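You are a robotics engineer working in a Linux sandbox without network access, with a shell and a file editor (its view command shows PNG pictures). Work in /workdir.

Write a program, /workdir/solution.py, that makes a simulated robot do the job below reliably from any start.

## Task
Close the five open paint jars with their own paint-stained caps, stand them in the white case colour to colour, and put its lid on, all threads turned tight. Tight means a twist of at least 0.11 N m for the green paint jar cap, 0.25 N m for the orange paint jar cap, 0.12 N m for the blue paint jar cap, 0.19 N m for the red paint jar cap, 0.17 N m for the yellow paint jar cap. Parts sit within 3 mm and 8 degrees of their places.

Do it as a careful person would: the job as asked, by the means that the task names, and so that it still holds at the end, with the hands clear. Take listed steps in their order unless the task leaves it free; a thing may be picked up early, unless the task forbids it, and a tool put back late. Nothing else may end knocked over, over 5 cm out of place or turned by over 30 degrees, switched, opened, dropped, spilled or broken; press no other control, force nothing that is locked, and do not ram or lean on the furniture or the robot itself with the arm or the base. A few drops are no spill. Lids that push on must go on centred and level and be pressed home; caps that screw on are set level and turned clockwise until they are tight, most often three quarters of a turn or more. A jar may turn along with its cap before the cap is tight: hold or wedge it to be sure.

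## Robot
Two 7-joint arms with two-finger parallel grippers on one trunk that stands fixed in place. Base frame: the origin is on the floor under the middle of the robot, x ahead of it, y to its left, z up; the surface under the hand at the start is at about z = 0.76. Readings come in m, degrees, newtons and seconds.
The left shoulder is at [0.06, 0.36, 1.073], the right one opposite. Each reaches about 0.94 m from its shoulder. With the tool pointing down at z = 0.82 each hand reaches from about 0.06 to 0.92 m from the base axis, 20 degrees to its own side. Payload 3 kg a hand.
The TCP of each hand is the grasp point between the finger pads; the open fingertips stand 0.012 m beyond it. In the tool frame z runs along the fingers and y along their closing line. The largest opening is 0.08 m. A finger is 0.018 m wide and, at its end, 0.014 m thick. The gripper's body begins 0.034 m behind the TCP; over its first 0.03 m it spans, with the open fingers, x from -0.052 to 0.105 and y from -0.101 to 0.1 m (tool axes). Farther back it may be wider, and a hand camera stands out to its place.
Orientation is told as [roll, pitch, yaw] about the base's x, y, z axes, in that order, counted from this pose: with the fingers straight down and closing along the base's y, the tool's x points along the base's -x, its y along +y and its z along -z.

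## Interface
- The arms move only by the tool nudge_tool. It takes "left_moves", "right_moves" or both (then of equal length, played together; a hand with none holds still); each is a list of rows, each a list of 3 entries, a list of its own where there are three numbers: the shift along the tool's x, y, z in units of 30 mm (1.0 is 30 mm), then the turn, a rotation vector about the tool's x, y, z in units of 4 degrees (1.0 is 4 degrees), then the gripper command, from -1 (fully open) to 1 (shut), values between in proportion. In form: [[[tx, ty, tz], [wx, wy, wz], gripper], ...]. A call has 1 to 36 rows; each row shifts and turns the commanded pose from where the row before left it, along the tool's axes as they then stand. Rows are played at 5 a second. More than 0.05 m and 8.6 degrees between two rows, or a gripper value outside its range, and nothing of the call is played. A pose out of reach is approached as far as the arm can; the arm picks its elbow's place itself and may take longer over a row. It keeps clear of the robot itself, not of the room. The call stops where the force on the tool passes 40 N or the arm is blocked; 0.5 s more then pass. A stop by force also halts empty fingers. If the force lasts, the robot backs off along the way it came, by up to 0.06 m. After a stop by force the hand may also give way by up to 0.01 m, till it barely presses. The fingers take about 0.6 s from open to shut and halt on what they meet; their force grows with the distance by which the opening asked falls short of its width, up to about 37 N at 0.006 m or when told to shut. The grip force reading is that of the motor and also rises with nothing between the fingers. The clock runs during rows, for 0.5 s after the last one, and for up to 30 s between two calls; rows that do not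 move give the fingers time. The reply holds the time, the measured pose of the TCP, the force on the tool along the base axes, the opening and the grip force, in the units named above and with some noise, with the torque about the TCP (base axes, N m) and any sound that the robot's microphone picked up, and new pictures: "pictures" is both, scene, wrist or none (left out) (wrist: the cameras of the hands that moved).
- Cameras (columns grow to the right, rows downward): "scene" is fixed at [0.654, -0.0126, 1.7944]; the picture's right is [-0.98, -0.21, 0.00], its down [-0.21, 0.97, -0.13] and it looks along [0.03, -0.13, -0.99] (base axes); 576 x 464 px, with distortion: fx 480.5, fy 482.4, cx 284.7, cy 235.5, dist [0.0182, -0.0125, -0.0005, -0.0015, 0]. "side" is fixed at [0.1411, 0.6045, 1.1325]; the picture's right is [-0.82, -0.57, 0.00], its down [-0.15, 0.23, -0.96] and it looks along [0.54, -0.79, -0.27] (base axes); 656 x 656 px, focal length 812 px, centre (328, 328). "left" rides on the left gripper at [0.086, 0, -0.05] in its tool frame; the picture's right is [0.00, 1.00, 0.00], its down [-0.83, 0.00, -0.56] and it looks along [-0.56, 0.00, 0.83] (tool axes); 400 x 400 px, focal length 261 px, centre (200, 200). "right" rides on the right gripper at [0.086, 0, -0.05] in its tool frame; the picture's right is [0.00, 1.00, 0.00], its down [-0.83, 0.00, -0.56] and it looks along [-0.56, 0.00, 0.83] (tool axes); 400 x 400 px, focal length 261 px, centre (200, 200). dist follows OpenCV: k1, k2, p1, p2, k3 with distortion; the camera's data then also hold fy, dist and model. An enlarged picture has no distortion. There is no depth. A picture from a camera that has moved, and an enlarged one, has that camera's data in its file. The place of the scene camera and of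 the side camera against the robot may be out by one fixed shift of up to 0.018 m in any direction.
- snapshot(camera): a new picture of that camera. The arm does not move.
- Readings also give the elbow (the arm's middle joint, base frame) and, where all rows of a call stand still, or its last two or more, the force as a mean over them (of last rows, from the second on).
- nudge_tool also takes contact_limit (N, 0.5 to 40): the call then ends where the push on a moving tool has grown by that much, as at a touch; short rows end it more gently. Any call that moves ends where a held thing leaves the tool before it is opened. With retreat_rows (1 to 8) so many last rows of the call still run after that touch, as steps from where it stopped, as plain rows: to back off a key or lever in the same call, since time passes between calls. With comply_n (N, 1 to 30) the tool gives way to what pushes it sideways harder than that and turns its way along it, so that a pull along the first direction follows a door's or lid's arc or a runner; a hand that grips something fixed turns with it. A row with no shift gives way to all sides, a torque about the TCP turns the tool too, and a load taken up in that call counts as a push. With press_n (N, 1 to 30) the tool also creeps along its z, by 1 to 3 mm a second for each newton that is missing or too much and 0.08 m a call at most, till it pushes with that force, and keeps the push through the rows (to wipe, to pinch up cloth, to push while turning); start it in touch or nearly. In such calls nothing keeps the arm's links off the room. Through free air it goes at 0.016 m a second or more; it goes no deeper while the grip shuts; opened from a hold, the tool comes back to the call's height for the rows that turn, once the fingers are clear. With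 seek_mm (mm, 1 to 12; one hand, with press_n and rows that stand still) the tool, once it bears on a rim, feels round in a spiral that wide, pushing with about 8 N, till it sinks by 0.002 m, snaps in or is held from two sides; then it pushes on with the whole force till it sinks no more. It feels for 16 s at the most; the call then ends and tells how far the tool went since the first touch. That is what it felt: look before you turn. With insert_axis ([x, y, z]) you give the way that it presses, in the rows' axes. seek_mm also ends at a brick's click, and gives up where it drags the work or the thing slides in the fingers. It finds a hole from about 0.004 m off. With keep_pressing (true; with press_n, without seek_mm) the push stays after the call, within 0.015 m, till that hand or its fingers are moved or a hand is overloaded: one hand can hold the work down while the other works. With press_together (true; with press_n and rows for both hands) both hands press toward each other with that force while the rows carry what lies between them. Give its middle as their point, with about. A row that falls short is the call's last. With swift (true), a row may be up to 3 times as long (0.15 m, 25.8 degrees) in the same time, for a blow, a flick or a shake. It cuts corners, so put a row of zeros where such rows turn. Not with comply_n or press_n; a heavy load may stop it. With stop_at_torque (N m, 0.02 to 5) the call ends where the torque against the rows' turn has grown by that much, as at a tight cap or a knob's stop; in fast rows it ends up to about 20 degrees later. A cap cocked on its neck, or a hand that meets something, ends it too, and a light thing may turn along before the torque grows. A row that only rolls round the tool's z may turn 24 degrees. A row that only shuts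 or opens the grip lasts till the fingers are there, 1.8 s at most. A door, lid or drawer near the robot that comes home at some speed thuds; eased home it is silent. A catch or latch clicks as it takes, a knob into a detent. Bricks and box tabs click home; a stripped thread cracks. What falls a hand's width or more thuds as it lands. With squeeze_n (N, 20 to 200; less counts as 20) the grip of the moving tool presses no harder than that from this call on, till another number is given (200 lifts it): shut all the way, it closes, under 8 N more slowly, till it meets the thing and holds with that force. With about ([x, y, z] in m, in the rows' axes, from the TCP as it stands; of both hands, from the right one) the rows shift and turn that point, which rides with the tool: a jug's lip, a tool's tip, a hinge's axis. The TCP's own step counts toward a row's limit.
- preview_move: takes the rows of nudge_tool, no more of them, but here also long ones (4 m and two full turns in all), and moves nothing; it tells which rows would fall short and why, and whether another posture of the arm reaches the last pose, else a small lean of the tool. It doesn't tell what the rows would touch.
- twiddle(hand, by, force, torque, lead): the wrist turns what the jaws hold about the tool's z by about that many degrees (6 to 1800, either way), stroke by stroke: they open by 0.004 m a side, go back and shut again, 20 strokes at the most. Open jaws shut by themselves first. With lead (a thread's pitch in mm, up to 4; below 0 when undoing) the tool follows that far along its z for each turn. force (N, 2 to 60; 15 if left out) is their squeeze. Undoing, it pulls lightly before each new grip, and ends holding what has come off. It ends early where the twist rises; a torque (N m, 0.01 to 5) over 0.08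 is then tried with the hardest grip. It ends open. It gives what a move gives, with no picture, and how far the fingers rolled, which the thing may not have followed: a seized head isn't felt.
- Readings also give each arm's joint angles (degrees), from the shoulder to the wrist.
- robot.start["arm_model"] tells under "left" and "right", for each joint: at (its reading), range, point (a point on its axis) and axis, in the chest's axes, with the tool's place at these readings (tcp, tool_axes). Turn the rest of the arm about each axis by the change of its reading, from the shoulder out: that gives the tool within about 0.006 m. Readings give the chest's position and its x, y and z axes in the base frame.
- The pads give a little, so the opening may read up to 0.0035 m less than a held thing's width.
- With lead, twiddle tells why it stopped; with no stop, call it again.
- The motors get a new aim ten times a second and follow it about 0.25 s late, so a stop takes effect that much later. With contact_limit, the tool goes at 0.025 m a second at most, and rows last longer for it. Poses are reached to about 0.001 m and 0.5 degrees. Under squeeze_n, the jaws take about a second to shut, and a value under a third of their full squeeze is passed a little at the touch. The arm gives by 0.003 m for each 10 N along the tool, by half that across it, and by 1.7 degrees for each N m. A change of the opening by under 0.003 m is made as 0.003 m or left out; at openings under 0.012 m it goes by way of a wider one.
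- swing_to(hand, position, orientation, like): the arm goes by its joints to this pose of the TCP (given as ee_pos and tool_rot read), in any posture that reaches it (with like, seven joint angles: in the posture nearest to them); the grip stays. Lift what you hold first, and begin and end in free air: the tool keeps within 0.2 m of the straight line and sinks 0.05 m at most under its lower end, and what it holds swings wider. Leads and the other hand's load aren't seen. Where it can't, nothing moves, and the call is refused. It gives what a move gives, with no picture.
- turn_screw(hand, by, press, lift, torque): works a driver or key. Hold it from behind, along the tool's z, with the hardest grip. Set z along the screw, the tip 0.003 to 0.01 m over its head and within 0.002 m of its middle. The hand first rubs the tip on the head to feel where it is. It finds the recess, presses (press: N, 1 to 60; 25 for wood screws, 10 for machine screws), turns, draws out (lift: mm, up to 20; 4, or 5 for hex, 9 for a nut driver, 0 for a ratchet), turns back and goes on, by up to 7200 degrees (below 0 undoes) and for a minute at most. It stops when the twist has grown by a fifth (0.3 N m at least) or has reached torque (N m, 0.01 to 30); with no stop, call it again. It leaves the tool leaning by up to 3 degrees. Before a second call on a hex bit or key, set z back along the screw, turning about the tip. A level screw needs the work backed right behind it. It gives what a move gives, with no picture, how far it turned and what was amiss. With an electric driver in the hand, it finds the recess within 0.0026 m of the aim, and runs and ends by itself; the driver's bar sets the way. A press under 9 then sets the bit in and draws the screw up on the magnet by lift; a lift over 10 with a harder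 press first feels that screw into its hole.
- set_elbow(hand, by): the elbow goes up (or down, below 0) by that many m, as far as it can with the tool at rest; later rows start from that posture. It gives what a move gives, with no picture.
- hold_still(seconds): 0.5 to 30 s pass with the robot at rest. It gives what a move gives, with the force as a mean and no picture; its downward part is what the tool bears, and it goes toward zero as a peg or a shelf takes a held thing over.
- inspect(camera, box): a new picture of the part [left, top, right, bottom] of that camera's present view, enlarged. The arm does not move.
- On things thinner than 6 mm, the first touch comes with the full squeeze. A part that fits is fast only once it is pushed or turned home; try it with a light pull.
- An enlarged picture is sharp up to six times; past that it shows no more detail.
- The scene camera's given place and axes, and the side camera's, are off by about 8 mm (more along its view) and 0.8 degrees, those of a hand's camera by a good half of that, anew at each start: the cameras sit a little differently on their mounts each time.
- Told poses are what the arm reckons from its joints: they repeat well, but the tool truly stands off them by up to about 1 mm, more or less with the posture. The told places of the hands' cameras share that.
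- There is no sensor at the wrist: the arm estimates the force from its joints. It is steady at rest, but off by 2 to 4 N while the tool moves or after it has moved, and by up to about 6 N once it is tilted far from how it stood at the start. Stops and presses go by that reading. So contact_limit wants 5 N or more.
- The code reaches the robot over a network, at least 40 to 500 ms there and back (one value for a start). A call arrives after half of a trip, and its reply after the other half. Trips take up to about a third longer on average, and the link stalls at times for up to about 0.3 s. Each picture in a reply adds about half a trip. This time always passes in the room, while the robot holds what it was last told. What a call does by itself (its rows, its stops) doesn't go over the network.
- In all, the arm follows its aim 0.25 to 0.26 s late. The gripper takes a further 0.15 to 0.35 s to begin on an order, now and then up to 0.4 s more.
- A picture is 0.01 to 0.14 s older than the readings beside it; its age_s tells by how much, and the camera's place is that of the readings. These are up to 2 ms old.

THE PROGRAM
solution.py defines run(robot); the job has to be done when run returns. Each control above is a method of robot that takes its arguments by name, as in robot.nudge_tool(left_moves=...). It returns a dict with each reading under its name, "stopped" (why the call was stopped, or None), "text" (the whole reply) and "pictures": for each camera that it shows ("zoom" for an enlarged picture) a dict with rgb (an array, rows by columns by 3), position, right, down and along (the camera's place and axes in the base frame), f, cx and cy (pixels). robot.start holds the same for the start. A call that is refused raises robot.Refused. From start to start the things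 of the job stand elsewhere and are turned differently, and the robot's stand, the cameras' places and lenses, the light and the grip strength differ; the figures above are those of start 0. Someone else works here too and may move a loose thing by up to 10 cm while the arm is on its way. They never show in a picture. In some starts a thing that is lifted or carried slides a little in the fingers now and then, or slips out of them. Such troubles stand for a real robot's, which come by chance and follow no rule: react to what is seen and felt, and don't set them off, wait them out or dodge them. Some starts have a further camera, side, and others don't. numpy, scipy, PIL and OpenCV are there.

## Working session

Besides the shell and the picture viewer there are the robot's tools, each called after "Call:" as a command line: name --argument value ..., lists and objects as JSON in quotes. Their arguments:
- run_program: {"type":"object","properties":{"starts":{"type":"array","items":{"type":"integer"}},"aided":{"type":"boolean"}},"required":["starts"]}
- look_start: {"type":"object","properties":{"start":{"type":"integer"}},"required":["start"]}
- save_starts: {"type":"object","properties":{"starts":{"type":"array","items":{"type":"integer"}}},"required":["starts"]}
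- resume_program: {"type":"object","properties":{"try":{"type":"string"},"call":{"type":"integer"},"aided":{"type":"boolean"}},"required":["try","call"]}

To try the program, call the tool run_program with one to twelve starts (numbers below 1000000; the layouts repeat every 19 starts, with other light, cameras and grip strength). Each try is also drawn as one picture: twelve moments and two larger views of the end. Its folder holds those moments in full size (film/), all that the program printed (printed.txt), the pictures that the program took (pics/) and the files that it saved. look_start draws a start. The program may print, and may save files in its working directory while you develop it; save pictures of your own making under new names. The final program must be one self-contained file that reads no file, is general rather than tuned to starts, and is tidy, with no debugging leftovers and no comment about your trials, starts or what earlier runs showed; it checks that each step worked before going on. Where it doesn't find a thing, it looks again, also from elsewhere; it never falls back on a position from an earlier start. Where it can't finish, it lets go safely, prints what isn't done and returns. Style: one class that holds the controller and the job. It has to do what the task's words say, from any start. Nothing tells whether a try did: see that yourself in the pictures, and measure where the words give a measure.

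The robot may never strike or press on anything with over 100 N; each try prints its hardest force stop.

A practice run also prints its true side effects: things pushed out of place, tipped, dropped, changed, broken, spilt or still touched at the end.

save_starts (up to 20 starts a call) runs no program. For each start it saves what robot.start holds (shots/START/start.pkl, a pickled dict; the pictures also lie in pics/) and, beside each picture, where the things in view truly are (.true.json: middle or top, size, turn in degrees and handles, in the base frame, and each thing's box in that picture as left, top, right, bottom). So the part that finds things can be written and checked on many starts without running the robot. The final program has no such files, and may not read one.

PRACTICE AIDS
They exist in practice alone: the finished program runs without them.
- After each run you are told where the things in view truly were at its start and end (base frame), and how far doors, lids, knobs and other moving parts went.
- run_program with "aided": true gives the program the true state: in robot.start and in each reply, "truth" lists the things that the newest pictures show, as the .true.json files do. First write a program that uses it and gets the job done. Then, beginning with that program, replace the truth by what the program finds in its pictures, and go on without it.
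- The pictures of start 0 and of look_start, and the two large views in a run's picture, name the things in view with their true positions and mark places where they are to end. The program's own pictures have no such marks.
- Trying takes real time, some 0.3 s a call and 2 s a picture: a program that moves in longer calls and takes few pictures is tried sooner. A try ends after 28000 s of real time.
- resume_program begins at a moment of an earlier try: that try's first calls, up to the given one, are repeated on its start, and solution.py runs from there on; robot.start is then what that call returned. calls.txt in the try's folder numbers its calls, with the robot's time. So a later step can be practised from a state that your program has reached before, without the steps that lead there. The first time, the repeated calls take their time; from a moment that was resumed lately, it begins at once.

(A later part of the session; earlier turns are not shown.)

View /workdir/dev/v.png

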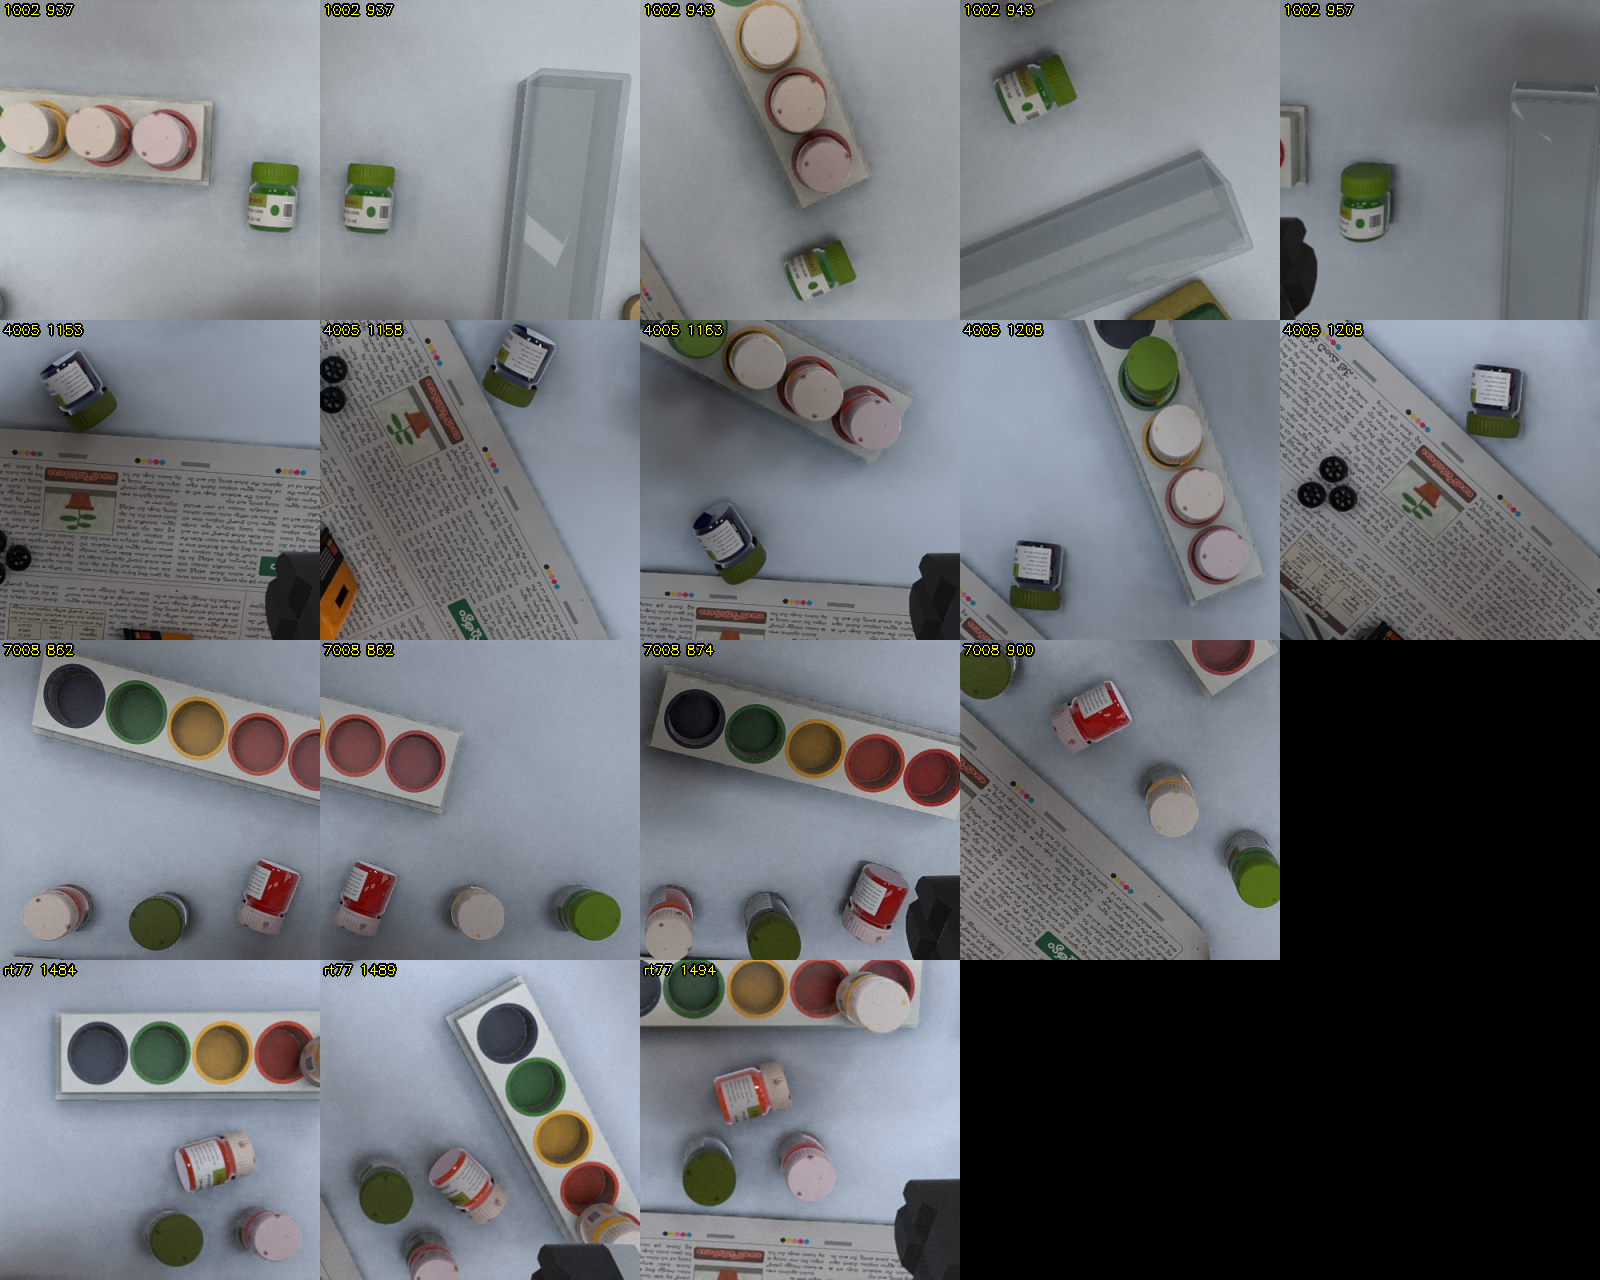

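```bash
cd /workdir/dev && wc -l *.py && cat top.py
```

```text
   255 a1.py
    51 ba1.py
    51 ba2.py
   100 base.py
    37 c1.py
    16 crops.py
    72 dbg.py
    23 drop.py
    27 e1.py
    25 e2.py
    42 e3.py
    14 e4.py
    25 e5.py
    27 e6.py
    13 e7.py
    26 e8.py
    18 e9.py
     8 ed.py
    20 f1.py
    22 g.py
    60 g1.py
    20 h.py
   795 job.py
    29 k1.py
    15 k2.py
    10 mont.py
    10 mt.py
    19 ortho.py
     8 sheet.py
    13 show.py
  1280 sol.py
    11 summ.py
    14 t1.py
    16 t2.py
    23 t3.py
    17 t4.py
    23 t5.py
    26 t6.py
    18 t7.py
    26 t8.py
    28 t9.py
   485 top.py
    23 tri.py
    27 u1.py
    19 u10.py
    10 u11.py
    20 u12.py
    20 u13.py
    12 u14.py
    15 u15.py
    17 u16.py
    18 u17.py
    17 u18.py
     9 u19.py
     9 u2.py
    13 u20.py
     8 u3.py
    20 u4.py
    16 u5.py
    11 u6.py
    22 u7.py
    12 u8.py
    10 u9.py
   271 vis.py
    21 x1.py
     7 x2.py
  4445 total
"""Close five paint jars with their own caps, stand them in their case and put its lid on.

Everything is found with the hand cameras, by laying outline models on the edges in their pictures.
The right hand takes a cap, the left hand turns it over, and the right hand screws it on. The left
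hand then holds the jar while the right one tightens the cap. Each step is checked by sight or touch;
after a mishap the hands put down what they hold, the parts are found anew and the step is repeated.
"""
import colorsys
import itertools
from types import SimpleNamespace

import cv2
import numpy as np
from scipy import fft, ndimage
from scipy.optimize import linear_sum_assignment
from scipy.spatial.transform import Rotation

TWIST = dict(red=0.19, orange=0.25, yellow=0.17, green=0.11, blue=0.12)  # N m that count as tight
HUE = dict(red=0, orange=9, yellow=38, green=106, blue=238)
CAP_RADIUS = dict(red=0.015, orange=0.015, yellow=0.015, green=0.015, blue=0.0165)
SIZES = ("red", "blue")  # one colour for each size of cap
CAP_HEIGHT = 0.012
CLOSED_HEIGHT = 0.0417
THREAD_PITCH = 0.0027
WELLS = 0.038 * np.arange(-2, 3)  # along the case
WELL_FLOOR = 0.004
LID_SEAT = 0.006
TABLE = 0.76
SURE = 0.55  # share of the outline of the case or the lid that leaves no doubt

SIDE = dict(left=1, right=-1)
OTHER = dict(left="right", right="left")
UP = np.array([0.0, 0.0, 1.0])
TOOL_DOWN = np.diag([-1.0, 1.0, -1.0])
LENS = np.array([0.086, 0.0, -0.05])
LENS_AXES = Rotation.from_euler("xyz", [-34.2, 0, 90], degrees=True).as_matrix()
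WRIST_GIVE = 1.7  # degrees for each N m
GENTLE, HARD = 20, 200  # squeeze, N
CRUISE = TABLE + 0.15


# ---------------------------------------------------------------- geometry

def turn(axes, degrees):
    return Rotation.from_euler(axes, degrees, degrees=True).as_matrix()


def down(yaw=0.0, tilt=0.0):
    """Orientation of a hand that points down; a positive tilt raises its camera."""
    return turn("yz", [tilt, yaw]) @ TOOL_DOWN


def wrap(angle, period=360):
    return (angle + period / 2) % period - period / 2


def at(place, z):
    return np.array([place[0], place[1], z])


def distance(a, b):
    return np.hypot(a[0] - b[0], a[1] - b[1])


def heading(R):
    return np.degrees(np.arctan2(R[1, 0], R[0, 0]))


def same_way(R, like):
    """The axes of a box, or these turned by half a turn, whichever are nearer to the given ones."""
    return R if R[:, 0] @ like[:, 0] > 0 else R @ turn("z", 180)


def turn_between(A, B):
    return Rotation.from_matrix(A.T @ B).as_rotvec(degrees=True)


def told_angles(R):
    """Roll, pitch and yaw of a tool's axes, the way the robot counts them."""
    R = R @ TOOL_DOWN
    yaw = heading(R) if np.hypot(R[0, 0], R[1, 0]) > 1e-6 else 0.0
    R = turn("z", -yaw) @ R
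    return np.r_[np.degrees([np.arctan2(-R[1, 2], R[1, 1]), np.arctan2(-R[2, 0], R[0, 0])]), yaw].tolist()


def box_points(x, y, z, step):
    axes = [np.linspace(low, high, max(2, int((high - low) / step) + 1)) for low, high in (x, y, z)]
    points = np.array(list(itertools.product(*axes)))
    return points[(np.isclose(points, points.min(0)) | np.isclose(points, points.max(0))).any(1)]


def body_points():
    """Surface points of the gripper's body, wrist and camera, in tool axes."""
    bar = box_points((-0.02, 0.02), (-0.102, 0.102), (-0.09, -0.034), 0.01)
    bar[:, 0] *= 1 + 6.4 * (-0.034 - bar[:, 2])
    return np.vstack([bar, box_points((-0.054, -0.03), (-0.02, 0.02), (-0.086, -0.048), 0.012),
                      box_points((0.07, 0.104), (-0.015, 0.015), (-0.085, -0.05), 0.012)])


def finger_points(width):
    finger = box_points((-0.009, 0.009), (0, 0.014), (-0.034, 0.012), 0.0045)
    finger[:, 1] = width / 2 + finger[:, 1] * (1 + 33 * np.maximum(-0.008 - finger[:, 2], 0))
    return np.vstack([finger, finger * [1, -1, 1]])


def gap(points, thing):
    """How far each point is from a thing that stands on the table; below zero inside it."""
    shape = model(thing)
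    local = (points - thing.p) @ thing.R
    beside = np.linalg.norm(np.maximum(np.abs(local[..., :2]) - shape.core, 0), axis=-1) - shape.radius
    return np.maximum(beside, local[..., 2] - shape.height)


def in_line(eye, point, z):
    """Where the line of sight through a point passes the height z above the table."""
    return eye + (point - eye) * (TABLE + z - eye[2]) / (point[2] - eye[2])


def table_grid(middle, half, step):
    offsets = np.arange(-half, half, step)
    return np.stack(np.meshgrid(middle[0] + offsets, middle[1] + offsets, TABLE), -1)[:, :, 0]


# ---------------------------------------------------------------- outline models
# An outline is an array with one row of place and direction for each of its points.

def segment(a, b, count=20):
    a, b = np.array(a, float), np.array(b, float)
    return np.c_[np.linspace(a, b, count), np.tile((b - a) / np.linalg.norm(b - a), (count, 1))]


def arc(radius, z, middle=0.0, half=np.pi, count=48, x=0.0):
    t = middle + np.linspace(-half, half, max(3, int(count * half / np.pi)), endpoint=half < np.pi)
    return np.c_[x + radius * np.cos(t), radius * np.sin(t), z + 0 * t, -np.sin(t), np.cos(t), 0 * t]


def oblong(a, b, z):
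    return np.vstack([segment((-a, s * b, z), (a, s * b, z), 32) for s in (-1, 1)]
                     + [segment((s * a, -b, z), (s * a, b, z), 32) for s in (-1, 1)])


def facing(eye, radius):
    """Middle and half width (radians) of the side of an upright cylinder that faces the eye."""
    return np.arctan2(eye[1], eye[0]), np.arccos(min(1.0, radius / (np.hypot(*eye[:2]) + 1e-9)))


def wall(eye, radius, low, high):
    """The two side lines of an upright cylinder."""
    middle, half = facing(eye, radius)
    if half < 0.5:
        return np.zeros((0, 6))
    feet = [radius * np.array([np.cos(t), np.sin(t)]) for t in (middle - half, middle + half)]
    return np.vstack([segment(at(xy, low), at(xy, high), int((high - low) / 0.002)) for xy in feet])


def jar_body(eye):
    side = facing(eye, 0.015)
    return [arc(0.0149, 0.002, *side), arc(0.0145, 0.0256, *side, count=24), wall(eye, 0.015, 0.003, 0.024)]


def cap_side(eye, radius, z):
    return [arc(radius - 0.0002, z, *facing(eye, radius)), wall(eye, radius - 0.0002, z + 0.001, z + 0.011)]


def lid_mouth(eye):
    mouth = oblong(0.1014, 0.0265, 0.0)
    outward = np.sign(mouth[:, :3]) * mouth[:, [4, 3, 5]]
    return [mouth[((eye - mouth[:, :3]) * outward).sum(1) > 0]]


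def model(thing):
    """The shape of a thing, with the origin under its middle.

    `parts` are level pieces of its outline that show from all sides, `sides(eye)` gives the rest, and
    `fine` are edges that show only close up. `paint` is the height and the range of radii where its
    colour shows, `plain` whether its top is of one even colour, and `least` the share of its outline
    that has to show."""
    def quarters(z, *radii):
        return [np.vstack(pieces) for pieces in zip(*[np.split(arc(r, z), 4) for r in radii])]

    r = CAP_RADIUS.get(thing.colour, 0.015)
    shape = dict(radius=r, core=(0, 0), yaws=[0], paint=None, plain=None, least=0.53, sides=lambda eye: [], fine=[])
    if thing.kind == "cap, mouth up":
        shape.update(height=CAP_HEIGHT, parts=quarters(CAP_HEIGHT, r - 0.0004, r - 0.0016), paint=(0.003, 0.001, 0.005),
                     plain=False, sides=lambda eye: cap_side(eye, r - 0.0005, 0))
    elif thing.kind == "cap":
        shape.update(height=CAP_HEIGHT, parts=quarters(CAP_HEIGHT, r - 0.0011), plain=True,
                     sides=lambda eye: cap_side(eye, r, 0))
    elif thing.kind == "open jar":
        shape.update(height=0.038, radius=0.015, parts=quarters(0.038, 0.0095, 0.0114), paint=(0.038, 0.003, 0.011),
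                     plain=False, least=0.42, sides=lambda eye: jar_body(eye) + [arc(0.0121, 0.034, *facing(eye, 0.012))])
    elif thing.kind == "closed jar":
        shape.update(height=CLOSED_HEIGHT, parts=quarters(CLOSED_HEIGHT, r - 0.0011), plain=True, least=0.45,
                     sides=lambda eye: jar_body(eye) + cap_side(eye, r, CLOSED_HEIGHT - CAP_HEIGHT))
    elif thing.kind == "well":
        shape.update(height=0.018, parts=quarters(0.018, 0.0159, 0.0182), paint=(0.018, 0.0166, 0.0175), least=0.45)
    else:
        shape.update(radius=0.005, core=(0.097, 0.0215), yaws=np.arange(0, 180, 3), least=0.35)
        if thing.kind == "lid":
            shape.update(height=0.044, parts=np.split(oblong(0.1014, 0.0265, 0.0437), 4), sides=lid_mouth,
                         fine=np.split(oblong(0.0961, 0.02, 0.0437), 4)[2:])
        else:
            tops = {x: arc(CAP_RADIUS[colour] - 0.0008, WELL_FLOOR + CLOSED_HEIGHT, x=x) for x, colour in thing.filled.items()}
            shape.update(height=0.046 if tops else 0.018, parts=[tops.get(x, arc(0.018, 0.018, x=x)) for x in WELLS])
    shape = SimpleNamespace(**shape)
    shape.outline = lambda eye: np.vstack(shape.parts + shape.sides(eye))
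    shape.close_up = lambda eye: np.vstack([shape.outline(eye)] + shape.fine)
    return shape


def make_thing(kind, colour=None, p=None, R=np.eye(3), **more):
    return SimpleNamespace(kind=kind, colour=colour, p=p, R=R, **more)


def altered(thing, **changes):
    return SimpleNamespace(**{**vars(thing), **changes})


# ---------------------------------------------------------------- pictures

def project(view, points):
    d = (points - view.origin) @ view.axes
    return view.centre + view.f * d[..., :2] / np.maximum(d[..., 2:], 1e-3)


def pixel_size(view):
    return (view.origin[2] - TABLE) / view.f


def sample(image, uv):
    """Values of an image at pixel places of shape (rows, columns, 2); zero outside."""
    return cv2.remap(image, uv.astype(np.float32), None, cv2.INTER_LINEAR)


def finger_pieces(width):
    """Corners of the convex pieces of both fingers, in tool axes."""
    pieces = (((-0.001, 0.015, 0.0115), (-0.001, 0.015, -0.008)), ((0.003, 0.016, -0.006), (0.012, 0.028, -0.034)))
    return [np.array([[x, side * (width / 2 + y), z] for *ys, z in piece for y in ys for x in (-0.011, 0.0095)])
            for side in (-1, 1) for piece in pieces]


def make_view(shot, camera):
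    """A hand camera's picture with its true pose, and a mask of what the fingers leave free."""
    picture, p, width = shot
    told = Rotation.from_matrix(np.c_[picture["right"], picture["down"], picture["along"]]).as_matrix()
    R = told @ LENS_AXES.T
    view = SimpleNamespace(rgb=picture["rgb"], f=picture["f"], centre=np.array([picture["cx"], picture["cy"]]) - 0.5,
                           origin=p + R @ camera.place, axes=R @ camera.axes, white=camera.white, cache={})
    valid = np.ones(view.rgb.shape[:2], np.uint8)
    for corners in finger_pieces(width):
        cv2.fillConvexPoly(valid, cv2.convexHull(project(view, p + corners @ R.T).round().astype(np.int32)), 0)
    view.valid = cv2.erode(valid, np.ones((5, 5), np.uint8), borderValue=0).astype(np.float32)
    return view


def thin_edges(rgb, blur):
    """Colour edges one pixel wide, as vectors of twice their angle that are at most 1 long."""
    r, g, b = np.moveaxis(np.log(cv2.GaussianBlur(rgb.astype(np.float32), (0, 0), blur) + 25), -1, 0)
    image = np.dstack([(r + g + b) / 3, 1.3 * (r - g), 1.3 * (b - (r + g) / 2)])
    gx, gy = (cv2.Sobel(image, -1, i, 1 - i, scale=blur / 8) for i in (1, 0))
    field = np.dstack([(gx * gx - gy * gy).sum(2), 2 * (gx * gy).sum(2)])
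    power = np.linalg.norm(field, axis=2) + 1e-12
    angle = np.arctan2(field[..., 1], field[..., 0]) / 2
    across = np.dstack([np.cos(angle), np.sin(angle)])
    grid = np.dstack(np.meshgrid(np.arange(rgb.shape[1]), np.arange(rgb.shape[0])))
    ridge = (power >= sample(power, grid + across)) & (power > sample(power, grid - across))
    noise = np.clip(25 * np.percentile(power, 25), 0.006 ** 2, 0.02 ** 2)
    return field * (ridge / (power + noise))[..., None].astype(np.float32)


def widen(field, sigma):
    field = cv2.GaussianBlur(field, (0, 0), sigma) * np.float32(2.5 * sigma)
    return field / np.maximum(1, np.linalg.norm(field, axis=2, keepdims=True))


def edges(view, sigma):
    sigma = round(max(sigma, 0.9), 1)
    if "thin" not in view.cache:
        view.cache["thin"] = thin_edges(view.rgb, 1.4 if pixel_size(view) < 0.0003 else 0.9) * view.valid[..., None]
    if sigma not in view.cache:
        view.cache[sigma] = widen(view.cache["thin"], sigma)
    return view.cache[sigma]


def fit(views, outline, p, R, spread, grain=0.0004, frame=np.eye(3)):
    """Lay an outline on the pictures' edges, by a random search that narrows in stages.

    outline(eye) is the outline in the model's axes, as seen from that place in those axes. `spread`
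    is how far the pose may be out: three shifts (m) and three turns (degrees) in `frame`.
    Returns the place, the axes and the share of the outline that lies on edges."""
    def scorer():
        terms, shown = [], 0
        for view in views:
            shape = outline((view.origin - p) @ R)
            arm = shape[:, :3] @ R.T
            uv = project(view, p + arm)
            along = project(view, p + arm + 1e-4 * shape[:, 3:] @ R.T) - uv
            angle = 2 * np.arctan2(along[:, 1], along[:, 0])
            steps = [axis + 0 * arm for axis in frame.T] + [np.cross(axis, arm) for axis in frame.T]
            slope = np.array([project(view, p + arm + 1e-4 * step) - uv for step in steps]) / 1e-4
            field = edges(view, blur * view.f / np.linalg.norm(p - view.origin))
            terms.append((field, uv, slope.reshape(6, -1), -np.c_[np.cos(angle), np.sin(angle)]))
            shown += sample(view.valid, uv[None]).sum()
        count = max(shown, 0.6 * sum(len(term[1]) for term in terms))
        return lambda moves: sum(np.einsum("knc,nc->k", sample(field, uv + (moves @ slope).reshape(len(moves), -1, 2)), want)
                                 for field, uv, slope, want in terms) / count

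    spread = np.r_[spread[:3], np.radians(spread[3:])]
    rng = np.random.default_rng(0)
    total, width, blur = np.zeros(6), spread.copy(), max(grain, spread[:3].max() / 6)
    for stage in range(8):
        support, best = scorer(), np.zeros(6)
        for _ in range(3):
            moves = best + np.r_[np.zeros((1, 6)), rng.normal(size=(500 if stage else 2500, 6))] * width
            value = support(moves) - 0.01 * (((total + moves) / (spread + 1e-9)) ** 2).sum(1)
            elite = moves[np.argsort(value)[-12:]]
            best = elite[-1]
            width = 0.5 * width + 0.5 * np.minimum(width, np.sqrt(((elite - best) ** 2).mean(0)))
        total += best
        p, R = p + frame @ best[:3], Rotation.from_rotvec(frame @ best[3:]).as_matrix() @ R
        blur = max(grain, blur * 0.65)
        width = np.maximum(2 * width, spread * 0.3 * 0.6 ** stage)
    return p, R, float(scorer()(np.zeros((1, 6)))[0])


def calibrate(pictures):
    """A hand camera's true pose, from the dark pads of the open fingers, and its white, from the table."""
    rgb = np.max([cv2.GaussianBlur(picture["rgb"], (0, 0), 0.5) for picture in pictures], 0)
    view = SimpleNamespace(rgb=rgb, f=pictures[0]["f"], centre=np.array([pictures[0]["cx"], pictures[0]["cy"]]) - 0.5,
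                           origin=LENS, axes=LENS_AXES, valid=np.ones(rgb.shape[:2], np.float32), cache={"thin": thin_edges(rgb, 1.0)})
    grey = rgb.mean(2).astype(np.float32)
    dark = cv2.GaussianBlur(np.clip(0.6 - grey / np.median(grey), 0, 0.2), (0, 0), 12)
    pads = np.array([[0.0057, side * 0.0425, -0.0011] for side in (-1, 1)])
    shifts = np.array(list(itertools.product(*[np.arange(-0.018, 0.018, 0.00075)] * 3)))
    darkness = sample(dark, project(view, pads + shifts[:, None]).reshape(-1, 96, 2)).reshape(-1, 2).sum(1)
    outline = np.vstack([segment((0.0084, side * 0.0405, 0.01), (0.0084, side * 0.0485, 0.01)) for side in (-1, 1)]
                        + [segment((0.0084, side * 0.0495, -0.003), (0.0084, side * 0.0495, 0.009)) for side in (-1, 1)])
    p, R, support = fit([view], lambda eye: outline, shifts[darkness.argmax()], np.eye(3),
                        [0.0015, 0.0015, 0.0015, 0, 0, 0.5], 0.0003, LENS_AXES)
    pixels = np.concatenate([picture["rgb"].reshape(-1, 3) for picture in pictures]).astype(float)
    pixels = pixels[(pixels.max(1) < 250) & (pixels.min(1) > 70)]
    white = np.median(pixels / pixels.mean(1, keepdims=True), 0)
    return SimpleNamespace(place=(LENS - p) @ R, axes=R.T @ LENS_AXES, white=white, support=support)


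def candidates(view, shape, count):
    """The likeliest places and turns of a shape on the table: all its level parts must lie on edges."""
    ray = view.axes @ np.r_[(np.array(view.rgb.shape[1::-1]) / 2 - view.centre) / view.f, 1]
    depth = (TABLE + shape.height - view.origin[2]) / ray[2]
    pixel = 1.15 * depth / view.f
    step = max(pixel, 0.0005)
    grid = table_grid(view.origin + depth * ray, min(190 * step, 280 * pixel), step)
    size = [fft.next_fast_len(len(grid) + int((shape.core[0] + 0.02) / step))] * 2
    spectra = {}
    for z in {part[0, 2] for part in shape.parts}:
        uv = project(view, grid + z * UP)
        shown = cv2.erode(sample(view.valid, uv), np.ones((5, 5)))
        field = widen(thin_edges(sample(view.rgb, uv), 0.8) * shown[..., None], 1.0)
        spectra[z] = fft.fft2(field[..., 0] + 1j * field[..., 1], size)
    maps = []
    for yaw in shape.yaws:
        R, votes = turn("z", yaw)[:2, :2], []
        for part in shape.parts:
            column, row = np.round(part[:, :2] @ R.T / step).astype(int).T
            kernel = np.zeros(size, np.complex64)
            np.add.at(kernel, (row, column), -(part[:, 3:5] @ R.T @ [1, 1j]) ** 2 / len(part))
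            votes.append(fft.ifft2(spectra[part[0, 2]] * fft.fft2(kernel).conj()).real[:len(grid), :len(grid)])
        maps.append((np.mean(votes, 0) + np.min(votes, 0)) / 2)
    score = np.max(maps, 0)
    peaks = np.argwhere((score == ndimage.maximum_filter(score, 15)) & (score > 0.18))
    peaks = sorted(map(tuple, peaks), key=lambda peak: -score[peak])[:count]
    return [(grid[peak], turn("z", shape.yaws[np.argmax([votes[peak] for votes in maps])])) for peak in peaks]


def paint_seen(view, thing):
    """Hue, saturation and brightness against the table of the paint that a thing shows."""
    z, inner, outer = model(thing).paint
    points = thing.p + np.vstack([arc(r, z, count=24)[:, :3] for r in np.linspace(inner, outer, 4)])
    rgb = np.median(sample(view.rgb, project(view, points)[None])[0], 0) / view.white
    hue, saturation, value = colorsys.rgb_to_hsv(*rgb + 1e-3)
    return 360 * hue, saturation, value / np.percentile(view.rgb, 75)


def mismatch(paint, colour):
    """Zero where the paint is of that colour, over 1 where it is clearly not."""
    hue, saturation, value = paint
    if colour == "blue":
        return (saturation * wrap(hue - HUE[colour]) / 25) ** 2 + (max(0, value - 0.45) / 0.3) ** 2
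    return (wrap(hue - HUE[colour]) / 22) ** 2 + (max(0, 0.5 - saturation) / 0.25) ** 2


def could_be(seen, colour):
    """Whether a sighting has the paint of that colour or, where no paint shows, the size of its cap."""
    return mismatch(seen.paint, colour) < 1 if seen.paint else CAP_RADIUS[seen.colour] == CAP_RADIUS[colour]


def is_plain(view, thing):
    """Whether the top of a round thing is of one even colour, as a cap's is and a mouth is not."""
    shape = model(thing)
    points = thing.p + np.vstack([arc(share * shape.radius, shape.height)[:, :3] for share in np.linspace(0.2, 0.8, 6)])
    shades = np.log(sample(view.rgb, project(view, points)[None])[0] + 25.0)
    return np.percentile(np.linalg.norm(shades - np.median(shades, 0), axis=1), 80) < 0.24


def match(view, guesses, least=None):
    """Those of the guessed things whose outline, top and paint show in a picture, the clearest first."""
    found = []
    for thing in guesses:
        shape = model(thing)
        p, R, support = fit([view], shape.outline, thing.p, thing.R, [0.002, 0.002, 0, 0, 0, 1.5 * any(shape.core)],
                            max(0.0004, 1.3 * pixel_size(view)))
        seen = altered(thing, p=p, R=R, support=support, eye=view.origin)
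        seen.paint = shape.paint and paint_seen(view, seen)
        if (support >= (least or shape.least) and shape.plain in (None, is_plain(view, seen))
                and (not seen.paint or min(mismatch(seen.paint, colour) for colour in HUE) < 1)):
            found.append(seen)
    return sorted(found, key=lambda seen: model(seen).least - seen.support)


def sightings(view, thing, count, least=None):
    """The things in a picture that are shaped like this one."""
    return match(view, [altered(thing, p=p, R=R) for p, R in candidates(view, model(thing), count)], least)


def identify(view, top):
    """The jar or cap, if any, whose top shows at this point."""
    things = [make_thing("open jar")] + [make_thing(kind, size) for kind in ("cap, mouth up", "cap", "closed jar") for size in SIZES]
    return match(view, [altered(thing, p=at(in_line(view.origin, top, model(thing).height), TABLE)) for thing in things])[:1]


def sort_by_colour(found):
    """One thing for each colour, as far as there is one, out of sightings that may repeat each other."""
    distinct = []
    for seen in sorted(found, key=lambda seen: -seen.support):
        if all(distance(seen.p, other.p) > 0.022 for other in distinct):
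            distinct.append(seen)
    if not distinct:
        return {}
    misfit = np.array([[mismatch(seen.paint, colour) for colour in HUE] for seen in distinct])
    cost = np.where(misfit < 1, misfit - 4 * np.array([[seen.support] for seen in distinct]), 10)
    return {list(HUE)[j]: altered(distinct[i], colour=list(HUE)[j])
            for i, j in zip(*linear_sum_assignment(cost)) if misfit[i, j] < 1}


def solid_mask(view):
    """Pixels that are much darker or more colourful than the table."""
    rgb = cv2.GaussianBlur(view.rgb, (0, 0), 0.7) / view.white
    low, high = rgb.min(2), rgb.max(2)
    mask = ((low < 0.42 * np.percentile(low, 70)) | (low + 5 < 0.6 * (high + 5))).astype(np.uint8)
    return cv2.morphologyEx(mask, cv2.MORPH_CLOSE, np.ones((7, 7), np.uint8)).astype(np.float32)


def obstacle_field(views, middle, known):
    """A function that tells how far points are from what looks solid in all views, known things aside."""
    step = 0.003
    grid = table_grid(middle, 0.17, step)
    levels = np.arange(0.009, 0.13, step)
    solid, looks = True, 0
    for view in views:
        uv = project(view, np.concatenate([grid + z * UP for z in levels]))
        shown = sample(view.valid, uv) > 0.99
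        solid, looks = solid & (~shown | (sample(solid_mask(view), uv) > 0.5)), looks + shown
    solid = (solid & (looks >= 2)).reshape(len(levels), *grid.shape[:2])
    columns = np.cumprod(ndimage.grey_closing(solid, (4, 1, 1)), 0).sum(0)
    heights = ndimage.grey_closing(np.r_[0, levels][columns], 5)
    for thing in known:
        heights[gap(grid, thing) < 0.007] = 0
    heights = ndimage.grey_opening(heights, 2)
    free = (step * np.arange(60) > heights[..., None] + 1e-4) | (heights[..., None] == 0)
    free[0, 0, 0] = False
    room = ndimage.distance_transform_edt(free) - ndimage.distance_transform_edt(~free)
    return lambda points: step * (ndimage.map_coordinates(
        room, ((points - grid[0, 0]) / step)[:, [1, 0, 2]].T, order=1, mode="nearest") - 1)


def bare_table(views, grid):
    """How far each place of a grid is from anything but bare table."""
    busy, shown = np.zeros(grid.shape[:2], bool), np.zeros(grid.shape[:2], bool)
    for view in views:
        uv = project(view, grid)
        valid = cv2.erode(view.valid, np.ones((9, 9)))
        marks = np.linalg.norm(edges(view, 1.5), axis=2) > 0.85
        busy |= sample(marks * valid, uv) > 0.5
        shown |= sample(valid, uv) > 0.5
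    return ndimage.distance_transform_edt(shown & ~busy) * distance(grid[0, 0], grid[0, 1])
```

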